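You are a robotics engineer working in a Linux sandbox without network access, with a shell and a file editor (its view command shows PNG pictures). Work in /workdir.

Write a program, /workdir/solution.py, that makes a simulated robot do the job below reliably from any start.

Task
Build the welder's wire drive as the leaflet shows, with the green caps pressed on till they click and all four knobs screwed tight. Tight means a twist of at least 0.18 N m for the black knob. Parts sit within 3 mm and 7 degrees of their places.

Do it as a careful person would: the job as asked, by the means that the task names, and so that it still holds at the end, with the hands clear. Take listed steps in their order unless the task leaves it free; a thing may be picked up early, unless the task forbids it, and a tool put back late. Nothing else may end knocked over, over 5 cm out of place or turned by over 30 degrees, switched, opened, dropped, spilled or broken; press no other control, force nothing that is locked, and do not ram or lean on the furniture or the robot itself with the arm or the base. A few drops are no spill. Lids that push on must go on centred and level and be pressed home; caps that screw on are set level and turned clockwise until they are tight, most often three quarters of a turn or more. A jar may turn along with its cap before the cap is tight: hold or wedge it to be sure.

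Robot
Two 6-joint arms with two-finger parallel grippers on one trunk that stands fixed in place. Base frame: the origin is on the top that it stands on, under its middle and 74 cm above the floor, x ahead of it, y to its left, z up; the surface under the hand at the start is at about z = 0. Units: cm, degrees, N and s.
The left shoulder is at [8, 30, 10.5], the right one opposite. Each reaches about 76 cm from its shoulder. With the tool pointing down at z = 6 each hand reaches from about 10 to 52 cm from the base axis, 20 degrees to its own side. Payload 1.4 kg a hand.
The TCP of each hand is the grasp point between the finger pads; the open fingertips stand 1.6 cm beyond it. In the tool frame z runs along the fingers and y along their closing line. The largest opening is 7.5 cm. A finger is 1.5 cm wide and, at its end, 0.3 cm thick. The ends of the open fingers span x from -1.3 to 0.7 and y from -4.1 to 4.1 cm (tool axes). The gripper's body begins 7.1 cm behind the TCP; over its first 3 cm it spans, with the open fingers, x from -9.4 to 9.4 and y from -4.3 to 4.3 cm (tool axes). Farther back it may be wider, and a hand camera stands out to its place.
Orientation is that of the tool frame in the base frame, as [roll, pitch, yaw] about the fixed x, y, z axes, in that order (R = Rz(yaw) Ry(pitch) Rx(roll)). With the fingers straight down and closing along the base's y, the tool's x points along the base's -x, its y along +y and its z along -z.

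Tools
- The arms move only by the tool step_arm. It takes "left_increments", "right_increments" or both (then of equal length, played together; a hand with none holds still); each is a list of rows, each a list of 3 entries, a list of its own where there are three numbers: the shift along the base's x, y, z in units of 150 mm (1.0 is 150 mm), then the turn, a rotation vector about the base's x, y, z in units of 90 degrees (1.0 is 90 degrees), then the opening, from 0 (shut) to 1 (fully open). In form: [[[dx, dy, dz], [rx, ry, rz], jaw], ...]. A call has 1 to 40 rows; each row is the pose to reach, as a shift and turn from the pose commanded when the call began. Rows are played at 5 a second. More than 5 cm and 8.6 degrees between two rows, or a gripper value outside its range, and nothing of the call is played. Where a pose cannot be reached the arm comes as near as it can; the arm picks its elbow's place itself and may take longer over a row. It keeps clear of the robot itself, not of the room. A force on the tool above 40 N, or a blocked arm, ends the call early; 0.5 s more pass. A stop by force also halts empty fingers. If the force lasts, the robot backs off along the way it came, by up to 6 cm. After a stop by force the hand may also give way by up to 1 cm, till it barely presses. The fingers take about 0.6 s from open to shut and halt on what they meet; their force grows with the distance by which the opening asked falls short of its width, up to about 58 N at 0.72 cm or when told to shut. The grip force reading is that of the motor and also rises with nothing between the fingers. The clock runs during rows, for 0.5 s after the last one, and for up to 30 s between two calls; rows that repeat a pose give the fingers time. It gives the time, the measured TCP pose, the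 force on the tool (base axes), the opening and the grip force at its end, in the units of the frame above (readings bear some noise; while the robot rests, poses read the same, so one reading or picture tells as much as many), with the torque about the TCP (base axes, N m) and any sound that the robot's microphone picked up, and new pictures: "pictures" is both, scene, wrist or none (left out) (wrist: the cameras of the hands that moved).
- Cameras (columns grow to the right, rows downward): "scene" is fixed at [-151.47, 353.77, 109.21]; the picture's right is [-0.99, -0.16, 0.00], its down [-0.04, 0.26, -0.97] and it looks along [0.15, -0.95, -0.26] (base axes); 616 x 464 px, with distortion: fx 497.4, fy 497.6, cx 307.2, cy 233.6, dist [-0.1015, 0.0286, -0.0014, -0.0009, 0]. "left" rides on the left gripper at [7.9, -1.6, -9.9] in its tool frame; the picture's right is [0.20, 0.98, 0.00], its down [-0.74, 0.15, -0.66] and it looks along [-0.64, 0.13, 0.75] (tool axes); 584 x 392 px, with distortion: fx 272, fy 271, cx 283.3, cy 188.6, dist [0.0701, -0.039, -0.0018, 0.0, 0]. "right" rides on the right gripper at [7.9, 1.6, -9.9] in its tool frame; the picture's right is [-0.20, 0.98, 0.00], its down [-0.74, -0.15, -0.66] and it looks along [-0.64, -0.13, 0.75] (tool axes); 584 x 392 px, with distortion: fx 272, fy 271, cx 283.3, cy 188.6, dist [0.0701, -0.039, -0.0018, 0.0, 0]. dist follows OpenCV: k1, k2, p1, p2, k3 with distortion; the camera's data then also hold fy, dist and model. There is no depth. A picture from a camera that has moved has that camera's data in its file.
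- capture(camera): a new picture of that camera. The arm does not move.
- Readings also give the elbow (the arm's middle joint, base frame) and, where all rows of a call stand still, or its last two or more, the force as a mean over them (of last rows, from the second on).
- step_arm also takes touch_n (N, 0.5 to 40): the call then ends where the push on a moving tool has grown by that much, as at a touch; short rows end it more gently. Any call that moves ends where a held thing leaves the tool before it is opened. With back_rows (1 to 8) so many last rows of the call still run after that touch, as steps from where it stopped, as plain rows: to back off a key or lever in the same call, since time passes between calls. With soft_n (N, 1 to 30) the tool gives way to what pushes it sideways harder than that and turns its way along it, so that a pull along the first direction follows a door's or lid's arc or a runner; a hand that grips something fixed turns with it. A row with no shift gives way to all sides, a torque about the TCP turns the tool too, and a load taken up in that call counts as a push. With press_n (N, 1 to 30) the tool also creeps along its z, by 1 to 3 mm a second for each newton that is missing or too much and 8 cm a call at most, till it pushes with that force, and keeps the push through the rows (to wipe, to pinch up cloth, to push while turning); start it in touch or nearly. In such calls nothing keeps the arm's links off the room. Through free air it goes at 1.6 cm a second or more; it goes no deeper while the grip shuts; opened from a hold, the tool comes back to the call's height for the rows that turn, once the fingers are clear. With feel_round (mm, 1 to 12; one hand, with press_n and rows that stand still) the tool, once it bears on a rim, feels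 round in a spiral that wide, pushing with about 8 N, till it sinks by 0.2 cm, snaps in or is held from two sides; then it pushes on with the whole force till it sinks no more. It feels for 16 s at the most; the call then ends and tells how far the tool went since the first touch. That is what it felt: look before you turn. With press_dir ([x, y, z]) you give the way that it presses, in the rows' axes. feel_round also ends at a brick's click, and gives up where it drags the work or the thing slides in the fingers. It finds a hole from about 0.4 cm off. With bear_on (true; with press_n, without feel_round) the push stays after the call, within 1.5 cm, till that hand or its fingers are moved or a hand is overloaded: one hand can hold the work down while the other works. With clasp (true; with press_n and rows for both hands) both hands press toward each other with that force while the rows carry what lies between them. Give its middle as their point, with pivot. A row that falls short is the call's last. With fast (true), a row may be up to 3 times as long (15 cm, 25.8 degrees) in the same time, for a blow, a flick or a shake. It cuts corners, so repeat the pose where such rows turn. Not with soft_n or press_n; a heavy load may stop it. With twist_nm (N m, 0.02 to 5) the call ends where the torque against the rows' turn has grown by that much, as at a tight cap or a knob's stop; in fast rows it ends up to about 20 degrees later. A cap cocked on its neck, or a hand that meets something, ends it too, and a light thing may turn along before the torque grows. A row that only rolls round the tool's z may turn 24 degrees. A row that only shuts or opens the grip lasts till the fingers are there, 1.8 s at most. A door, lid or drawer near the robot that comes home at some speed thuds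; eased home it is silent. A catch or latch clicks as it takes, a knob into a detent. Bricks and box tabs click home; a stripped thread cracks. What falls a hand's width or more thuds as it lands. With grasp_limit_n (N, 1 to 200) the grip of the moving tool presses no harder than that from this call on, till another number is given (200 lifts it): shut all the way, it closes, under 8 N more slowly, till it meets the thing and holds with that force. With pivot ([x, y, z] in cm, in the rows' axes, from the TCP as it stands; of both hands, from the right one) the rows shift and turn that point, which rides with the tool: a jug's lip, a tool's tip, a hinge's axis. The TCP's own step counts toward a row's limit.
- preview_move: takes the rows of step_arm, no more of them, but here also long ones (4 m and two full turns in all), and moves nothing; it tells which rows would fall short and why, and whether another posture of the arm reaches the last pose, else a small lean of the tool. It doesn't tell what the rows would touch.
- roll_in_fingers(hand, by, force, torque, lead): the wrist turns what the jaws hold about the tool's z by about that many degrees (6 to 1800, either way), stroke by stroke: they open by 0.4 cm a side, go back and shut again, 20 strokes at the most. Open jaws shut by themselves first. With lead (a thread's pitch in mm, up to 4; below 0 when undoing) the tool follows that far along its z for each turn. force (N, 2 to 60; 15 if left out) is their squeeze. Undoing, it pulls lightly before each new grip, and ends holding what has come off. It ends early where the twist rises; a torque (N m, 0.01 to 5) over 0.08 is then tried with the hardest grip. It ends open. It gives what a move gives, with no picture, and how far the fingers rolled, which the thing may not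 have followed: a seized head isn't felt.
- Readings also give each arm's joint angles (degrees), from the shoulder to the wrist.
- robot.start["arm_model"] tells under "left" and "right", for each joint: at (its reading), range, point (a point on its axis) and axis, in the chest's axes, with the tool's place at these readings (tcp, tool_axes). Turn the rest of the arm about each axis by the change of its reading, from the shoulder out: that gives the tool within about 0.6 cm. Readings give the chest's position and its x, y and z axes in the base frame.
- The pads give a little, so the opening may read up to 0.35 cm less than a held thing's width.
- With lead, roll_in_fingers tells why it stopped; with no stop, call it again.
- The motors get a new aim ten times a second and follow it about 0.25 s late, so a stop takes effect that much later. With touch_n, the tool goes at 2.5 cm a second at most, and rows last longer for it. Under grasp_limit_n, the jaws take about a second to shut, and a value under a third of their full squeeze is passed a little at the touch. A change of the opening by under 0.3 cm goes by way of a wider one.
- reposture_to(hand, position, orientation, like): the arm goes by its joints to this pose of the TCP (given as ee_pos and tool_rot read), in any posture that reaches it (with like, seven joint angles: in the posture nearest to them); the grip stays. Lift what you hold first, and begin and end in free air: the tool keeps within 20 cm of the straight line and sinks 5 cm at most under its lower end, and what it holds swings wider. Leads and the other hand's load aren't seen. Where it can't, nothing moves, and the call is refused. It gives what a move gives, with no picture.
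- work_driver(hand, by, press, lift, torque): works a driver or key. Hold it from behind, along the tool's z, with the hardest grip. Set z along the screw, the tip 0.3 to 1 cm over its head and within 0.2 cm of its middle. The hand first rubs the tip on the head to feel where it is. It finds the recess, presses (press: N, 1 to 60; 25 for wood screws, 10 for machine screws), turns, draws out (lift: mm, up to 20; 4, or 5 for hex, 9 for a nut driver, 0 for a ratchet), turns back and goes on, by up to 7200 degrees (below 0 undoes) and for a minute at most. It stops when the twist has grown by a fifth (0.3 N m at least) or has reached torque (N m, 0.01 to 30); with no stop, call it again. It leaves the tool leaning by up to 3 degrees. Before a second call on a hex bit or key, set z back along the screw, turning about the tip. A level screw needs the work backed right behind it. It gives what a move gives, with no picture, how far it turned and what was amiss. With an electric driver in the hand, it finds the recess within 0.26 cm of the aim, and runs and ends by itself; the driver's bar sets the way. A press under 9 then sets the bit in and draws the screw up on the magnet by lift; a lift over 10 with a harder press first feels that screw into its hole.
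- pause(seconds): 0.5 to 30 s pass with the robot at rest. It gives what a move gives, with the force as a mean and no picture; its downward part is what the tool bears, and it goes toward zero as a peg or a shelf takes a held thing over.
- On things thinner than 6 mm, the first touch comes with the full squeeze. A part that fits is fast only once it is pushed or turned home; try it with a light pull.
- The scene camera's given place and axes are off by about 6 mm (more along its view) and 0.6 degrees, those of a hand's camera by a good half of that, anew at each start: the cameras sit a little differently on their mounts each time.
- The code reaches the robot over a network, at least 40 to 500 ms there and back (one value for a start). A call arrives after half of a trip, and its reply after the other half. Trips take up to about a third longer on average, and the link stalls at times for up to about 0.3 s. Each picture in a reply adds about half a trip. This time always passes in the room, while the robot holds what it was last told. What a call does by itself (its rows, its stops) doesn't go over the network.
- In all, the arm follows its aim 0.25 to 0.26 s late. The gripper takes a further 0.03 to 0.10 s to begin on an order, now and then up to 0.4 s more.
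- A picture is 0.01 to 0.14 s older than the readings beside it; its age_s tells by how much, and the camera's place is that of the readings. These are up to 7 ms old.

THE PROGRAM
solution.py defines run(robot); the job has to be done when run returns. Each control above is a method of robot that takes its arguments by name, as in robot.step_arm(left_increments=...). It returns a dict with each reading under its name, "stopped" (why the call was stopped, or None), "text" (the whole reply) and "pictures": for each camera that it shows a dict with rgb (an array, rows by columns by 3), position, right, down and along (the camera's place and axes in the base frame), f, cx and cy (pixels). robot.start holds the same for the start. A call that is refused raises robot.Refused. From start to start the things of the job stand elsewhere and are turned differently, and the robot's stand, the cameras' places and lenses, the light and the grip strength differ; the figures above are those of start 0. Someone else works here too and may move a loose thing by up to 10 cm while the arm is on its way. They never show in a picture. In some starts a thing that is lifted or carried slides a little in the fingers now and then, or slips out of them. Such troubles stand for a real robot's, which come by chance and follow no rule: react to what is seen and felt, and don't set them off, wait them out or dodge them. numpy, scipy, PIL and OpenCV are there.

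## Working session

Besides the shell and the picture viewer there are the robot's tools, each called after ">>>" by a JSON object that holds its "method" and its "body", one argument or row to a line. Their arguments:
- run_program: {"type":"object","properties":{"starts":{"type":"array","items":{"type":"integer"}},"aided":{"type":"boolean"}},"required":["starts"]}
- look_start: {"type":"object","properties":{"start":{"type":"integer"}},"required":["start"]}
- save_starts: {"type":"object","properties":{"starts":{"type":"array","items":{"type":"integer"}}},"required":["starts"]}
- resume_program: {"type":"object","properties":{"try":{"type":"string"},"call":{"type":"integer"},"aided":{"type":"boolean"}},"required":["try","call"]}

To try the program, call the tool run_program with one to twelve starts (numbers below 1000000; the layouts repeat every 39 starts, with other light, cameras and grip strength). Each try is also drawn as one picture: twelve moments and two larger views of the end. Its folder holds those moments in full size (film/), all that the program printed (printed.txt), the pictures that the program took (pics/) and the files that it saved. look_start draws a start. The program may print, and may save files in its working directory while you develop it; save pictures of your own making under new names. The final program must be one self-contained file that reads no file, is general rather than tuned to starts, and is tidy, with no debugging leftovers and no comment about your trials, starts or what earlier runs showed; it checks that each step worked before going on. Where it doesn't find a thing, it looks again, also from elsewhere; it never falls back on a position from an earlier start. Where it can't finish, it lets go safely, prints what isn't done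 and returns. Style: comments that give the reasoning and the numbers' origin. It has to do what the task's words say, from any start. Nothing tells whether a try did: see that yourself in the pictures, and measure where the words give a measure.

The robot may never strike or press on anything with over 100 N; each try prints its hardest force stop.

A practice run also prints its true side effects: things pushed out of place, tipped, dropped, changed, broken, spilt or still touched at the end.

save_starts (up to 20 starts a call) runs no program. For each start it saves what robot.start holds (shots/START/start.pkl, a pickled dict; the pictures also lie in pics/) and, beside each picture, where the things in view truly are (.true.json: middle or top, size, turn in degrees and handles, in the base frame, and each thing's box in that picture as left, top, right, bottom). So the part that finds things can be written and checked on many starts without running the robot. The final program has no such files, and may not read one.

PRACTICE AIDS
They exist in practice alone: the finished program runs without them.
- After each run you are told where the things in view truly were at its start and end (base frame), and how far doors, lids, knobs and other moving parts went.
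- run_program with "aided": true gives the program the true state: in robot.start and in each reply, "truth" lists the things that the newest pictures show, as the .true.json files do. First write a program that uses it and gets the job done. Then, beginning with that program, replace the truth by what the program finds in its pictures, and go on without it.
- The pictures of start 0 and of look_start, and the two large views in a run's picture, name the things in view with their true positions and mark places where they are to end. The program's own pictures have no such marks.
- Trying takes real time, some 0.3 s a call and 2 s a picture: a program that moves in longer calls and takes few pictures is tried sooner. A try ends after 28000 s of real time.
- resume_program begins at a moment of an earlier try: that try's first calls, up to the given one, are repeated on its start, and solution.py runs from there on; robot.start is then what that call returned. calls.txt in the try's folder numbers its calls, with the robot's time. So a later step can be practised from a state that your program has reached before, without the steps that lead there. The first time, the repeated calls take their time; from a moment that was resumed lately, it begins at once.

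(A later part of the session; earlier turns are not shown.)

View /workdir/pics/m.png

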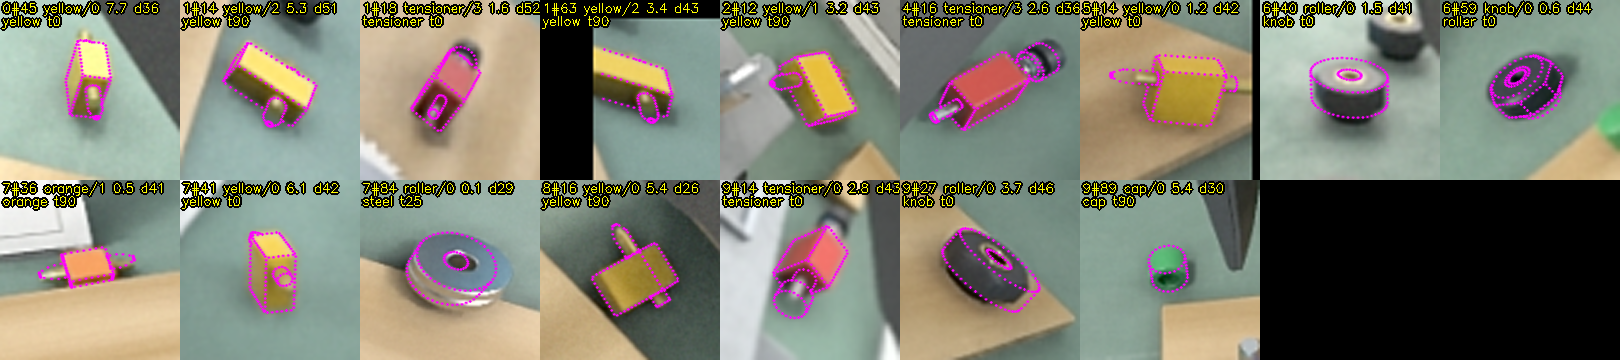

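```bash
cd /workdir && ls && wc -l src/* && cat mk.sh && cat src/a_geom.py src/b_shape.py
```

```text
P_body.pkl
P_finger.pkl
P_parts.pkl
base0.py
cands.pkl
cands.py
dev.py
kin.pkl
lst.py
lst2.py
mk.sh
mont.py
pics
posed.pkl
replay.py
runs
shots
solution.py
src
src_old
start0
t1.py
t10.py
t11.py
t12.py
t13.py
t14.py
t15.py
t16.py
t17.py
t2.py
t3.py
t4.py
t5.py
t6.py
t7.py
t8.py
t9.py
t_kin.py
t_log.py
viz.py
  154 src/a_geom.py
   88 src/b_shape.py
  148 src/c_models.py
  203 src/d_view.py
  176 src/e_arm.py
  135 src/f_find.py
  219 src/g_bench.py
   63 src/h_ways.py
  117 src/j_job.py
   36 src/x_basic.py
   37 src/x_dev.py
    7 src/x_run10.py
   51 src/x_run8.py
   17 src/x_run9.py
 1451 total
#!/bin/sh
cd /workdir; (printf "import os\nos.environ['OMP_NUM_THREADS']=os.environ['OPENBLAS_NUM_THREADS']='1'\n"; cat src/[a-w]_*.py src/x_dev.py "$@") > solution.py
import copy
import functools
import itertools

import cv2
import numpy as np
from scipy import ndimage
from scipy.optimize import least_squares
from scipy.spatial import ConvexHull
from scipy.spatial.transform import Rotation

# ----------------------------------------------------------------------------
# Rigid motions. Lengths are in cm, angles in degrees, poses are 4 x 4 arrays or stacks of them.
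# ----------------------------------------------------------------------------
X, Y, Z = np.eye(3)
DOWN = np.diag([-1.0, 1.0, -1.0])  # fingers down, the camera on the robot's side


def unit(v):
    v = np.asarray(v, float)
    return v / np.maximum(np.linalg.norm(v, axis=-1, keepdims=True), 1e-12)


def norm(v):
    return float(np.linalg.norm(v))


def rot(axis, degrees=1.0):
    return cv2.Rodrigues(np.radians(degrees) * np.asarray(axis, float))[0]


def rotvec(R):
    return Rotation.from_matrix(R[..., :3, :3]).as_rotvec(degrees=True)


def pose(R=None, p=(0, 0, 0)):
    T = np.eye(4)
    if R is not None:
        T[:3, :3] = R
    T[:3, 3] = p
    return T


inv = np.linalg.inv


def apply(T, points):
    points = np.asarray(points, float)
    return points @ np.swapaxes(T[..., :3, :3], -1, -2) + (T[..., :3, 3] if points.ndim == 1 else T[..., None, :3, 3])


def shifted(T, d):
    T = T.copy()
    T[..., :3, 3] += d
    return T


def turned(T, R, about):
    """T after the rotation R about the point `about`, both in T's parent frame."""
    return pose(R @ T[:3, :3], about + R @ (T[:3, 3] - about))


def angle(a, b):
    return float(np.degrees(np.arccos(np.clip(unit(a) @ unit(b), -1, 1))))


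def swing(a, b):
    """The least rotation that takes direction a to direction b."""
    axis = np.cross(a, b)
    if norm(axis) < 1e-9:
        axis = np.cross(a, X if abs(unit(a)[0]) < 0.9 else Y)
    return rot(unit(axis), angle(a, b))


def gap(A, B):
    """Distance and angle between two poses."""
    return norm(A[:3, 3] - B[:3, 3]), norm(rotvec(A[:3, :3] @ B[:3, :3].T))


def blend(A, B, s):
    turn = rotvec(B[:3, :3] @ A[:3, :3].T)
    return pose(rot(turn, s) @ A[:3, :3], A[:3, 3] + s * (B[:3, 3] - A[:3, 3]))


def heading(v):
    return np.degrees(np.arctan2(v[..., 1], v[..., 0]))


def wrap(a, period=360.0):
    return (a + period / 2) % period - period / 2


def grid(*axes):
    return np.stack(np.meshgrid(*axes, indexing="ij"), -1).astype(float)


class Kinematics:
    """One arm: a turntable, three parallel pitch joints, a side swing and a roll."""

    USED = [0, 1, 3, 4, 5, 6]  # the third of the seven listed joints is a dummy

    def __init__(self, model, chest):
        self.at = np.array(model["at"])[self.USED]
        self.range = np.array(model["range"])[self.USED]
        self.points = apply(chest, np.array(model["point"])[self.USED])
        self.axes = unit(np.array(model["axis"])[self.USED] @ chest[:3, :3].T)
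        self.tool = chest @ pose(Rotation.from_matrix(np.array(model["tool_axes"]).T).as_matrix(), model["tcp"])
        self.twists = np.zeros((6, 4, 4))
        self.twists[:, :3, :3] = np.cross(np.eye(3), self.axes[:, None])
        self.twists[:, :3, 3] = np.cross(self.points, self.axes)
        self.base = self.points[0] * [1, 1, 0]
        self.out = np.cross(self.axes[1], Z)
        # The swing and roll axes cross in the wrist point. The fingers stand beside the roll axis.
        wrist = self.points[5] + self.axes[5] * ((self.points[4] - self.points[5]) @ self.axes[5])
        self.wrist = apply(inv(self.tool), wrist)
        # The links as complex numbers in the arm's upright plane.
        flat = [complex((p - self.base) @ self.out, p[2]) for p in (*self.points[1:4], wrist)]
        self.shoulder, self.links = flat[0], np.diff(flat)
        z = self.tool[:3, 2]
        self.slope, self.hinge = (np.arctan2(v[2], v @ self.out) for v in (z, self.axes[4]))
        self.side = np.degrees(np.arcsin(z @ self.axes[1]))
        self.senses = np.sign([self.axes[0, 2], -1, -1, -1, np.cross(self.axes[4], z) @ self.axes[1], self.axes[5] @ z])

    def frames(self, q):
        """The motion of each link from the model's posture to the joint angles q."""
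        change = np.radians(np.moveaxis(q - self.at, -1, 0))[..., None, None]
        steps = (np.eye(4) + np.sin(a) * twist + (1 - np.cos(a)) * (twist @ twist) for a, twist in zip(change, self.twists))
        return list(itertools.accumulate(steps, np.matmul))

    def forward(self, q):
        return self.frames(q)[-1] @ self.tool

    def inverse(self, T):
        """Joint angles for the tool pose T, limits unchecked. Too far a pose gets an elbow out of range."""
        z = T[..., :3, 2]
        wrist = apply(T, self.wrist) - self.base
        out = unit(wrist * [1, 1, 0])
        pitch = np.arctan2(z[..., 2], np.sum(z * out, -1)) - self.slope
        upper, fore, last = self.links
        aim = np.sum(wrist * out, -1) + 1j * wrist[..., 2] - last * np.exp(1j * pitch) - self.shoulder
        bend = (abs(upper) ** 2 + abs(aim) ** 2 - abs(fore) ** 2) / (2 * abs(upper) * abs(aim))
        elbow = abs(upper) * np.exp(1j * (np.angle(aim) + np.arccos(np.clip(bend, -1, 1))))
        lifts = np.degrees([0 * pitch, np.angle(elbow / upper), np.angle((aim - elbow) / fore), pitch])
        side = np.degrees(np.arcsin(np.clip(np.cross(out, z)[..., 2], -1, 1)))
        hinge = out * np.cos(self.hinge + pitch)[..., None] + Z * np.sin(self.hinge + pitch)[..., None]
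        roll = heading(self.axes[4] @ self.tool[:3, :3]) - heading(np.sum(hinge[..., None] * T[..., :3, :3], -2))
        changes = np.stack([heading(out) - heading(self.out), *np.diff(lifts, axis=0), side - self.side, roll], -1)
        q = self.at + wrap(changes) * self.senses
        q[..., 2] = np.where(abs(bend) > 0.995, 270, q[..., 2])
        return q

    def margin(self, q):
        """Degrees left to the nearest joint limit."""
        return np.minimum(q - self.range[:, 0], self.range[:, 1] - q).min(-1)


# ----------------------------------------------------------------------------
# Shapes: unions of convex solids. One model serves for seeing and for keeping clear.
# ----------------------------------------------------------------------------
def box(xs, ys, zs):
    return np.array(list(itertools.product(xs, ys, zs)), float)


def circle(radius, z, count=24):
    """A closed level outline round the z axis; the radius may vary from corner to corner."""
    turn = np.linspace(0, 2 * np.pi, count + 1)
    radius = np.resize(radius, count + 1)
    return np.stack([radius * np.cos(turn), radius * np.sin(turn), np.full(count + 1, z)], 1)


def lathed(profile, at=(0, 0, 0), axis=Z):
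    """The corners of a round solid, from (radius, height) pairs."""
    count = 24 if max(radius for radius, _ in profile) > 0.6 else 14
    rings = np.vstack([circle(radius, z, count)[:-1] for radius, z in profile])
    return apply(pose(swing(Z, axis), at), rings)


def rod(radius, start, end, at=(0, 0, 0), axis=Z):
    return lathed([(radius, start), (radius, end)], at, axis)


class Shape:
    """Convex solids, and lines drawn on their faces, with points sampled along all edges."""

    def __init__(self, solids, lines=(), step=0.2):
        self.solids = solids
        edges, planes = [], []
        for corners in solids:
            hull = ConvexHull(corners)
            normals = hull.equations[:, :3]
            planes.append(np.unique(hull.equations.round(4), axis=0))
            for face, opposite in np.argwhere(hull.neighbors > np.arange(len(normals))[:, None]):
                one, other = normals[face], normals[hull.neighbors[face, opposite]]
                if one @ other < 0.9999:
                    edges.append((*corners[np.delete(hull.simplices[face], opposite)], one, other))
        edges += [(a, b, normal, normal) for line, normal in lines for a, b in zip(line, line[1:])]
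        self.planes = np.vstack(planes)
        self.firsts = np.cumsum([0] + [len(p) for p in planes[:-1]])
        start, end, one, other = np.array(edges).transpose(1, 0, 2)
        length = np.linalg.norm(end - start, axis=1)
        counts = np.maximum(np.round(length / step), 1).astype(int)
        edge = np.repeat(np.arange(len(edges)), counts)
        along = np.concatenate([(np.arange(n) + 0.5) / n for n in counts])
        points = start[edge] + along[:, None] * (end - start)[edge]
        # An edge does not show where it is buried, or where another solid carries a face on flush.
        out, across = unit(one + other)[edge], unit(one - other)[edge]
        buried, covered, left, right = (self.distance(points + 0.02 * way) < -0.005
                                        for way in (0, out, across, -across))
        shown = ~buried & (covered | ~(left | right))
        self.points, edge = points[shown], edge[shown]
        self.strokes = ((end - start) / counts[:, None])[edge]
        self.sides = np.stack([one[edge], other[edge]])
        # The facets of a round solid meet at under 30 degrees and show only in its outline.
        bend = np.sum(one * other, axis=1)[edge]
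        self.sharp = (bend < 0.86) | (bend > 0.9999)
        self.corners = np.vstack(solids)
        self.middle = (self.corners.min(0) + self.corners.max(0)) / 2
        self.radius = np.linalg.norm(self.corners - self.middle, axis=1).max()

    def distance(self, points):
        """How far outside the points are at least; below 0 inside."""
        heights = points @ self.planes[:, :3].T + self.planes[:, 3]
        return np.maximum.reduceat(heights, self.firsts, axis=1).min(1)

    def hides(self, points, eye, grown=-0.03):
        """Whether the line from each point to the eye passes through the shape."""
        way = unit(points - eye)
        near = np.linalg.norm(np.cross(way, self.middle - eye), axis=1) < self.radius + 2 * abs(grown)
        start = points[near] @ self.planes[:, :3].T + self.planes[:, 3] - grown
        drop = start - (self.planes @ [*eye, 1] - grown) + 1e-12
        cut = start / drop
        enters = np.maximum.reduceat(np.where(drop > 0, cut, 0), self.firsts, axis=1)
        leaves = np.minimum.reduceat(np.where(drop < 0, cut, 1), self.firsts, axis=1)
        near[near] = (np.maximum(enters, 0) < np.minimum(leaves, 1)).any(1)
        return near

    def edges_from(self, eye):
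        """The sample points that show as edges from there, with their strokes."""
        facing = np.sum(self.sides * (eye - self.points), axis=2) > 0
        chosen = np.flatnonzero((facing[0] != facing[1]) | (self.sharp & facing[0]))
        chosen = chosen[~self.hides(self.points[chosen], eye)]
        return self.points[chosen], self.strokes[chosen]
```

```bash
cd /workdir && cat src/c_models.py src/d_view.py
```

```text
# ----------------------------------------------------------------------------
# The gripper, measured from its outline in the hand cameras. The left one mirrors the right.
# ----------------------------------------------------------------------------
BLADE = np.vstack([box((-0.43, 0.63), (0, 0.26), [1.4]), box((-1.53, 0.62), (0, 0.48), [0.24]),
                   box((-2.46, 0.6), (0, 0.71), [-1.15])])
HEEL = np.vstack([BLADE[-4:], (-6.34, 0.35, -4.74), (-4.6, 2.2, -5.5), (-5.1, 1, -6.5)])
FINGERS = {
    1: [BLADE, np.vstack([HEEL, (0.61, 2.51, -5.5), (0.62, 0.43, -6.23), box((-5.1, 0.62), [2.49], [-6.23])]),
        box((-8, -2.8), (0, 2.5), (-7.8, -6.8))],
    -1: [BLADE, np.vstack([HEEL, (0.58, 2.33, -5), (0.36, 0.43, -6.93), box((-5.1, 0.36), [2.52], [-6.93])]),
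         box((-1.79, 0.64), (-3.53, 1), (-7.3, -6.46))]}
RAIL = box((-8, 0.23), (-3.61, 3.61), (-9.7, -7.22))


@functools.lru_cache(maxsize=None)
def gripper(width, mirror):
    """The fingers at an opening, with their rail. Black on black, they show only in outline."""
    solids = [(solid + width / 2 * Y) * [1, side, 1] for side in FINGERS for solid in FINGERS[side]]
    shape = Shape([solid * [1, mirror, 1] for solid in solids + [RAIL]], step=0.3)
    shape.sharp[:] = False
    return shape


@functools.lru_cache(maxsize=None)
def hand_balls(width, mirror=0):
    """The whole hand as balls (x, y, z, radius): fine ones on the blades, coarse ones behind."""
    finger = []
    for z in 1.35, 1.0, 0.55, 0, -0.7, -1.6, -2.8, -4.2, -5.8:
        radius = np.interp(z, (-5.5, -1.15, 1.4), (1.25, 0.36, 0.15))
        back = np.interp(z, (-4.74, -1.15, 1.4), (-6.34, -2.46, -0.55))
        finger += [(x, width / 2 + radius, z, radius) for x in np.linspace(back + 1.4 * radius, 0.65 - radius, 4)]
    rail = [(x, y, -8.3, 1.6) for x in (-7.9, -5.6, -3.2, -0.9) for y in (-2.9, 0, 2.9)]
    motor = [(-4.4, 0, z, 3.1) for z in (-12, -16)]
    camera = [(7.9, 1.6 * mirror, -10.3, 1.9), (5, mirror, -12, 1.6), (1.5, 0, -12.5, 1.6)]
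    return np.vstack([finger, np.array(finger) * [1, -1, 1, 1], rail, motor, camera])


# ----------------------------------------------------------------------------
# The drive's body, measured in pictures. Its frame: the middle of the plate's top, x to the back.
# ----------------------------------------------------------------------------
PLATE_HEIGHT = 6.25
DRIVE_POST, PIVOT_POST, PINION_POST = np.array([(-2.44, 3.6, 0), (3.96, 8.21, 0), (-4.96, 0, 0)])
TENSIONER_FRAME, OUTER_FRAME, MIDDLE_FRAME = np.array([(4.68, 3.6, 0), (-0.54, 8, 0), (-0.54, 0, 0)])
ARM_HEADING = -123.0
SHOULDER, POST_TOP, PINION_POST_TOP = 2.55, 3.64, 2.21


def ledge(half_length, inner, height):
    """A bar along x at y = inner, whose top slopes inward as a lead-in."""
    return np.vstack([box((-half_length, half_length), [inner], (0, height - 0.16)),
                      box((-half_length, half_length), [inner + 0.27], (0, height))])


def frame(at, half_x, half_y, height):
    bars = [ledge(half_x, half_y - 0.27, height), ledge(half_y, half_x - 0.27, height)]
    return [apply(pose(rot(Z, 90 * n), at), bars[n % 2]) for n in range(4)]


def body_solids():
    side = frame(OUTER_FRAME, 0.95, 1.35, 0.72) + frame(TENSIONER_FRAME, 1.67, 1.16, 0.46)
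    for post in DRIVE_POST, PIVOT_POST:
        side += [rod(0.485, 0, SHOULDER, post), rod(0.37, SHOULDER, POST_TOP, post)]
    for turn in 0, 180:
        stop = pose(rot(Z, ARM_HEADING), PIVOT_POST) @ pose(rot(Z, turn), 2.2 * X)
        side.append(apply(stop, ledge(0.4, 0.9, 0.52)))
    middle = [box((-7.96, 7.94), (-10.45, 10.45), (-0.81, -0.1)), rod(0.485, 0, PINION_POST_TOP, PINION_POST)]
    return middle + frame(MIDDLE_FRAME, 0.95, 1.05, 0.72) + side + [solid * [1, -1, 1] for solid in side]


BODY = Shape(body_solids(), step=0.4)
HOUSING = Shape([box((-6.4, 6.4), (-7.8, 7.8), (-PLATE_HEIGHT, -0.8)), rod(2.22, 6, 11.3, -3.47 * Z, X)], step=2)
BULK = Shape(BODY.solids[:1] + HOUSING.solids, step=2)


# ----------------------------------------------------------------------------
# The parts, measured likewise. Each stands upright on the origin, as it will sit on the body.
# ----------------------------------------------------------------------------
def bore(radius, top):
    return [(circle(radius, top), Z), (circle(radius, 0), -Z)]


def toothed(count, radius):
    root = radius - 0.31
    tooth = np.vstack([box([root - 0.04], (-0.18, 0.18), (0, 1.2)), box([radius], (-0.1, 0.1), (0, 1.2))])
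    return [rod(root, 0, 1.2)] + [tooth @ rot(Z, 360 * n / count) for n in range(count)]


def nose(start, end, axis):
    return lathed([(0.29, start), (0.29, end - 0.4), (0.1, end)], 1.86 * Z, axis)


SHAPES = {
    "gear": Shape(toothed(24, 2.54), bore(0.54, 1.2)),
    "pinion": Shape(toothed(20, 2.12) + [rod(1.09, 1.2, 2.38)], bore(0.55, 2.38)),
    "arm": Shape([rod(1.1, 0, 2.5), np.vstack([box([0.5], (-0.8, 0.8), (0, 1.2)), rod(0.8, 0, 1.2, 5.5 * X)]),
                  lathed([(0.4, 1.2), (0.4, 3.23), (0.31, 3.35)], 5.5 * X)], bore(0.56, 2.5)),
    "tensioner": Shape([box((-1.29, 1.29), (-0.78, 0.78), (0, 2)), rod(0.22, -2.5, -1.29, 0.7 * Z, X),
                        rod(0.48, 1.29, 2.4, 1.31 * Z, X), rod(0.72, 2.4, 3.15, 1.31 * Z, X)]),
    "yellow": Shape([box((-0.97, 0.97), (-0.57, 0.57), (0, 2.66)), rod(0.3, -1.5, -0.97, 1.86 * Z, X), nose(0.97, 2.45, X)]),
    "orange": Shape([box((-0.67, 0.67), (-0.57, 0.57), (0, 2.66)), nose(0.67, 1.48, X), nose(0.67, 1.48, -X)]),
    "steel": Shape([rod(1.85, 0, 0.46), rod(1.55, 0.1, 1.1), rod(1.85, 0.74, 1.2)], bore(0.56, 1.2)),
    "roller": Shape([rod(1.5, 0, 1.2)], bore(0.455, 1.2)),
    "cap": Shape([lathed([(0.785, 0), (0.785, 1.27), (0.4, 1.38)])], bore(0.4, 0)[1:]),
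    "knob": Shape([rod(0.89, 0, 0.5), np.vstack([circle(radius, z, 28)[:-1] for radius, z in (
        (1.15, 0.5), ((1.43, 1.34, 1.3, 1.34), 0.68), ((1.43, 1.34, 1.3, 1.34), 1.55), (1.15, 1.8))])],
        bore(0.39, 1.8) + bore(0.55, 1.8))}

ROUND = ("gear", "pinion", "steel", "roller", "cap", "knob")
# The sides that can face up when a part lies loose; the first is as it is built in.
UPS = {"gear": [Z], "steel": [Z], "roller": [Z], "pinion": [Z, -Z], "cap": [Z, Y, -Z], "knob": [Z, Y, -Z],
       "orange": [Z, Y, -Z], "yellow": [Z, Y, -Y, -Z], "tensioner": [Z, Y, -Y, -Z], "arm": [Z, Y, -Y, -Z]}
# Where fingers may pinch: (point between them, closing line, width, the tips' reach beyond the point, cost).
# The heights keep the tips off the floor and above the frames. Pinches along x serve to right a lying part.
PINCHES = {
    "gear": [(0.65 * Z, Y, 4.9, 0.35, 0), (0.85 * Z, Y, 4.9, 0.35, 0.5)],
    "steel": [(0.6 * Z, Y, 3.7, 0.35, 0), (0.8 * Z, Y, 3.7, 0.35, 0.5)],
    "roller": [(0.65 * Z, Y, 3.0, 0.35, 0), (0.85 * Z, Y, 3.0, 0.35, 0.5)],
    "pinion": [(0.65 * Z, Y, 4.1, 0.35, 0), (1.9 * Z, Y, 2.2, 0.35, 0.2), (0.85 * Z, Y, 4.1, 0.35, 0.5)],
    "cap": [(0.7 * Z, Y, 1.6, 0.35, 0), (0.9 * Z, Y, 1.6, 0.3, 0.5)],
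    "knob": [(1.1 * Z, Y, 2.8, 0.6, 0), (1.1 * Z, Y, 2.8, 0.35, 0.4)],
    "arm": [(1.8 * Z, rot(Z, turn) @ Y, 2.2, 0.45, 0.3) for turn in (-60, -30, 30, 60, 90)] + [(1.5 * Z, Y, 2.2, 0.7, 0)],
    "tensioner": [(1.4 * Z, Y, 1.6, 0.6, 0), (0.33 * X + 0.85 * Z, X, 5.7, 0.45, 1)],
    "yellow": [(1.9 * Z, Y, 1.2, 0.75, 0), (0.48 * X + 1.86 * Z, X, 4.0, 0.3, 1)],
    "orange": [(1.9 * Z, Y, 1.2, 0.75, 0), (1.86 * Z, X, 3.0, 0.3, 1)]}


@functools.lru_cache(maxsize=None)
def rests(kind):
    """The part's poses at rest on the plane z = 0: on that face of its hull which brings its mass lowest."""
    shape = SHAPES[kind]
    mass = np.average([(s.min(0) + s.max(0)) / 2 for s in shape.solids], 0, [ConvexHull(s).volume for s in shape.solids])
    faces, poses = ConvexHull(shape.corners).equations, []
    for up in UPS[kind]:
        face = max(faces[faces[:, :3] @ up < -0.97], key=lambda face: face @ [*mass, 1])
        R = swing(-face[:3], Z)
        poses.append(pose(R, -R @ shape.middle * [1, 1, 0] - face[3] * Z))
    return np.array(poses)


def spins(step, span=360):
    return np.array([pose(rot(Z, turn)) for turn in np.arange(0, span, step)])


def likenesses(kind):
    """The turns about its upright axis that leave a part as it was."""
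    return spins(15 if kind in ROUND else 180 if kind == "orange" else 360)


# ----------------------------------------------------------------------------
# Pictures, and fitting a shape's edges to them.
# ----------------------------------------------------------------------------
def moved(T, change, about):
    """T after a small move: a turn (last three numbers) about a point, then a shift."""
    return shifted(turned(T, rot(change[3:]), about), change[:3])


def spread_of(shift, turn, arm=(0, 0, 0)):
    """Columns of one-sigma moves: shifts, and turns about a point that lies `arm` behind the thing."""
    spread = np.eye(6)
    spread[:3, 3:] = np.radians(np.cross(np.eye(3), arm).T)
    return spread * np.r_[np.broadcast_to(shift, 3), np.broadcast_to(turn, 3)]


# Colours as log(red / green) and log(blue / green), measured in pictures. Shade hardly changes these ratios.
COLOURS = np.array([(-0.2, -0.1), (0.25, -0.42), (-0.03, 0.03), (-0.79, -0.52), (-0.34, 0.55), (1.1, -0.15),
                    (0.15, -1.0), (0.56, -0.73), (0.17, -0.73)], np.float32)
MAT, WOOD, GREY, GREEN, BLUE, RED, YELLOW, ORANGE, BRASS, HIDDEN = range(10)


def disc(radius):
    return cv2.getStructuringElement(cv2.MORPH_ELLIPSE, (2 * int(radius) + 1,) * 2)


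def grown(mask, radius):
    return cv2.dilate(mask.astype(np.uint8), disc(radius)) > 0


def opened(mask, radius):
    """The mask without all that is thinner than a disc."""
    return grown(~grown(~mask, radius), radius)


def painted(size, polygons):
    """A mask of that width and height with the hulls of these sets of pixels filled."""
    mask = np.zeros(tuple(size)[::-1], np.uint8)
    for pixels in polygons:
        cv2.fillConvexPoly(mask, cv2.convexHull(np.round(pixels * 16).astype(np.int32)), 1, shift=4)
    return mask > 0


def patches(mask):
    """The number of each cell's connected patch, and that patch's area."""
    _, numbers, stats, _ = cv2.connectedComponentsWithStats(mask.astype(np.uint8), connectivity=4)
    return numbers, stats[numbers, cv2.CC_STAT_AREA] * mask


class Match:
    """A fitted pose, its information matrix, and how much of the edge length was found."""

    def __init__(self, T, information=None, support=0.0, length=0.0):
        self.T, self.information, self.support, self.length = T, information, support, length


class View:
    """A picture with the pose of its camera."""

    def __init__(self, picture, camera):
        self.camera = camera
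        self.focal = np.array([picture["f"], picture["fy"]])
        self.centre = np.array([picture["cx"], picture["cy"]])
        self.lens = picture["dist"]
        self.rgb = cv2.GaussianBlur(np.asarray(picture["rgb"], np.float32), (0, 0), 0.6)
        self.size = np.array(self.rgb.shape[1::-1])
        self.slopes = [cv2.Scharr(self.rgb, -1, *order, scale=1 / 32) for order in ((1, 0), (0, 1))]
        self.grain = float(np.median(np.linalg.norm(self.slopes[0][::4, ::4], axis=2)))

    @property
    def eye(self):
        return self.camera[:3, 3]

    def seen_from(self, camera):
        view = copy.copy(self)
        view.camera = camera
        return view

    def ratios(self):
        logs = np.log(self.rgb + 4)  # the offset keeps the grain of black things from looking like colour
        return logs[..., ::2] - logs[..., 1:2]

    def colours(self, hidden):
        """The nearest colour of each pixel, or HIDDEN where that mask is set."""
        nearest = np.argmax(self.ratios @ COLOURS.T - np.sum(COLOURS ** 2, 1) / 2, 2)
        return np.where(hidden, HIDDEN, nearest).astype(np.uint8)

    def silhouette(self, shape, T):
        return painted(self.size, [self.project(apply(T, solid)) for solid in shape.solids])

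    def sample(self, image, points, outside):
        pixels = np.round(self.project(points)).astype(int)
        inside = np.clip(pixels, 0, self.size - 1)
        return np.where((inside == pixels).all(-1), image[inside[..., 1], inside[..., 0]], outside)

    def scale(self, point):
        """Pixels to a cm at that point."""
        return self.focal[0] / max((point - self.eye) @ self.camera[:3, 2], 1.0)

    def at_height(self, pixel, z):
        ray = self.rays(pixel)
        return self.eye + ray * (z - self.eye[2]) / min(ray[2], -0.01)

    def distort(self, flat):
        k1, k2, p1, p2, k3 = self.lens
        x, y = flat[..., 0], flat[..., 1]
        r2 = np.minimum(x * x + y * y, 2.0)  # beyond the picture's corners the series folds back
        scale = 1 + r2 * (k1 + r2 * (k2 + r2 * k3))
        return np.stack([x * scale + 2 * p1 * x * y + p2 * (r2 + 2 * x * x),
                         y * scale + 2 * p2 * x * y + p1 * (r2 + 2 * y * y)], -1)

    def project(self, points):
        local = (points - self.eye) @ self.camera[:3, :3]
        flat = np.clip(local[..., :2] / np.maximum(local[..., 2:], 1e-3), -5, 5)
        return self.distort(flat) * self.focal + self.centre

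    def rays(self, pixels):
        flat = seen = (np.asarray(pixels, float) - self.centre) / self.focal
        for _ in range(4):
            flat = flat + seen - self.distort(flat)
        return unit(np.concatenate([flat, np.ones_like(flat[..., :1])], -1)) @ self.camera[:3, :3].T

    def shows(self, points, blockers=(), border=3):
        """Which points lie in the picture and behind none of the (shape, pose, margin) blockers."""
        pixels = self.project(points)
        shown = ((pixels > border) & (pixels < self.size - 1 - border)).all(1)
        for shape, T, margin in blockers:
            back = inv(T)
            shown[shown] = ~shape.hides(apply(back, points[shown]), apply(back, self.eye), margin)
        return shown

    def outline(self, shape, T, blockers):
        """The visible edge samples: their points, pixels, normals and lengths in pixels."""
        points, strokes = shape.edges_from(apply(inv(T), self.eye))
        points, strokes = apply(T, points), strokes @ T[:3, :3].T
        shown = self.shows(points, blockers)
        pixels = self.project(points[shown])
        along = self.project(points[shown] + strokes[shown]) - pixels
        return points[shown], pixels, unit(along)[:, ::-1] * [1, -1], np.linalg.norm(along, axis=1)

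    def crossings(self, pixels, normals, reach):
        """Offsets and strengths (0 to 1) of the clearest edges that cross each search line."""
        offsets = np.arange(-reach - 0.5, reach + 0.6, 0.5)
        grid = (pixels[:, None] + normals[:, None] * offsets[:, None]).astype(np.float32)
        dx, dy = (cv2.remap(slope, grid, None, cv2.INTER_CUBIC) for slope in self.slopes)
        nx, ny = normals.T.astype(np.float32)[:, :, None, None]
        across = np.linalg.norm(dx * nx + dy * ny, axis=2)
        along = np.linalg.norm(dx * ny - dy * nx, axis=2)[:, 1:-1]
        before, here, after = across[:, :-2], across[:, 1:-1], across[:, 2:]
        # An edge counts by how far it stands out of the grain and of the shading at that brightness.
        bright = cv2.remap(self.rgb, grid, None, cv2.INTER_LINEAR).mean(2)[:, 1:-1]
        clear = np.maximum(here - along - self.grain, 0) * ((here > before) & (here >= after))
        strength = clear / (clear + 1.5 + self.grain + 0.05 * bright)
        exact = offsets[1:-1] + 0.25 * (after - before) / np.maximum(2 * here - before - after, 1e-6)
        best = np.argsort(-strength, axis=1)[:, :min(2 + int(reach / 3), 7)]
        return np.take_along_axis(exact, best, 1), np.take_along_axis(strength, best, 1)

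    def fit(self, shape, T, spread, blockers=()):
        """Lay a shape's edges on the picture's, from the guess T with the doubts `spread`.

        The first round searches the whole range of doubt from many random starts; later rounds
        only polish. Each sample is drawn softly to the edges near it, so gaps and clutter do no harm.
        """
        about = apply(T, shape.middle)
        count = spread.shape[1]
        state = np.zeros(count)
        for first in (True, False, False):
            change = spread @ state
            points, pixels, normals, lengths = self.outline(shape, moved(T, change, about), blockers)
            if len(points) < 8:
                return Match(T)
            push = np.stack([np.sum((self.project(points + 0.01 * axis) - pixels) * normals, 1) * 100
                             for axis in (X, Y, Z)], 1)
            effect = np.hstack([push, np.radians(np.cross(points - about - change[:3], push))])
            lever = effect @ spread
            reach = np.clip(2.5 * np.median(np.linalg.norm(lever, axis=1)) + 2, 3, 30) if first else 3
            offsets, strengths = self.crossings(pixels, normals, reach)
            weights = lengths / 5  # errors along an edge are alike over about five pixels

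            def pull(steps, blur):
                misses = (offsets - (steps @ lever.T)[..., None]).astype(np.float32)
                return strengths * np.exp(-np.minimum(0.5 * (misses / np.float32(blur)) ** 2, 30))

            def merit(steps, blur):
                return np.log(0.15 + pull(steps, blur).max(2)) @ weights - 0.5 * np.sum((state + steps) ** 2, 1)

            steps, blur = np.zeros((1, count)), max(reach / 7, 1.0)
            if reach > 3:
                steps = np.vstack([steps, np.random.default_rng(0).normal(size=(int(30 * reach), count))])
                steps = steps[np.argsort(-merit(steps, blur))[:int(reach)]]
            for blur in np.geomspace(blur, 0.7, 9 if first else 4):
                shares = pull(steps, blur)
                shares *= (weights / (0.15 + shares.sum(2)))[..., None] / blur ** 2
                stiffness = (lever.T * shares.sum(2)[:, None]) @ lever + np.eye(count)
                force = np.sum(shares * offsets, 2) @ lever - state
                steps = np.linalg.solve(stiffness, force[..., None])[..., 0]
            best = np.argmax(merit(steps, 0.8))
            state = state + steps[best]
        found = pull(steps[best][None], 1.0)[0].max(1)
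        return Match(moved(T, spread @ state, about), (effect.T * shares[best].sum(1)) @ effect,
                     float(found @ lengths / lengths.sum()), float(lengths.sum()))
```

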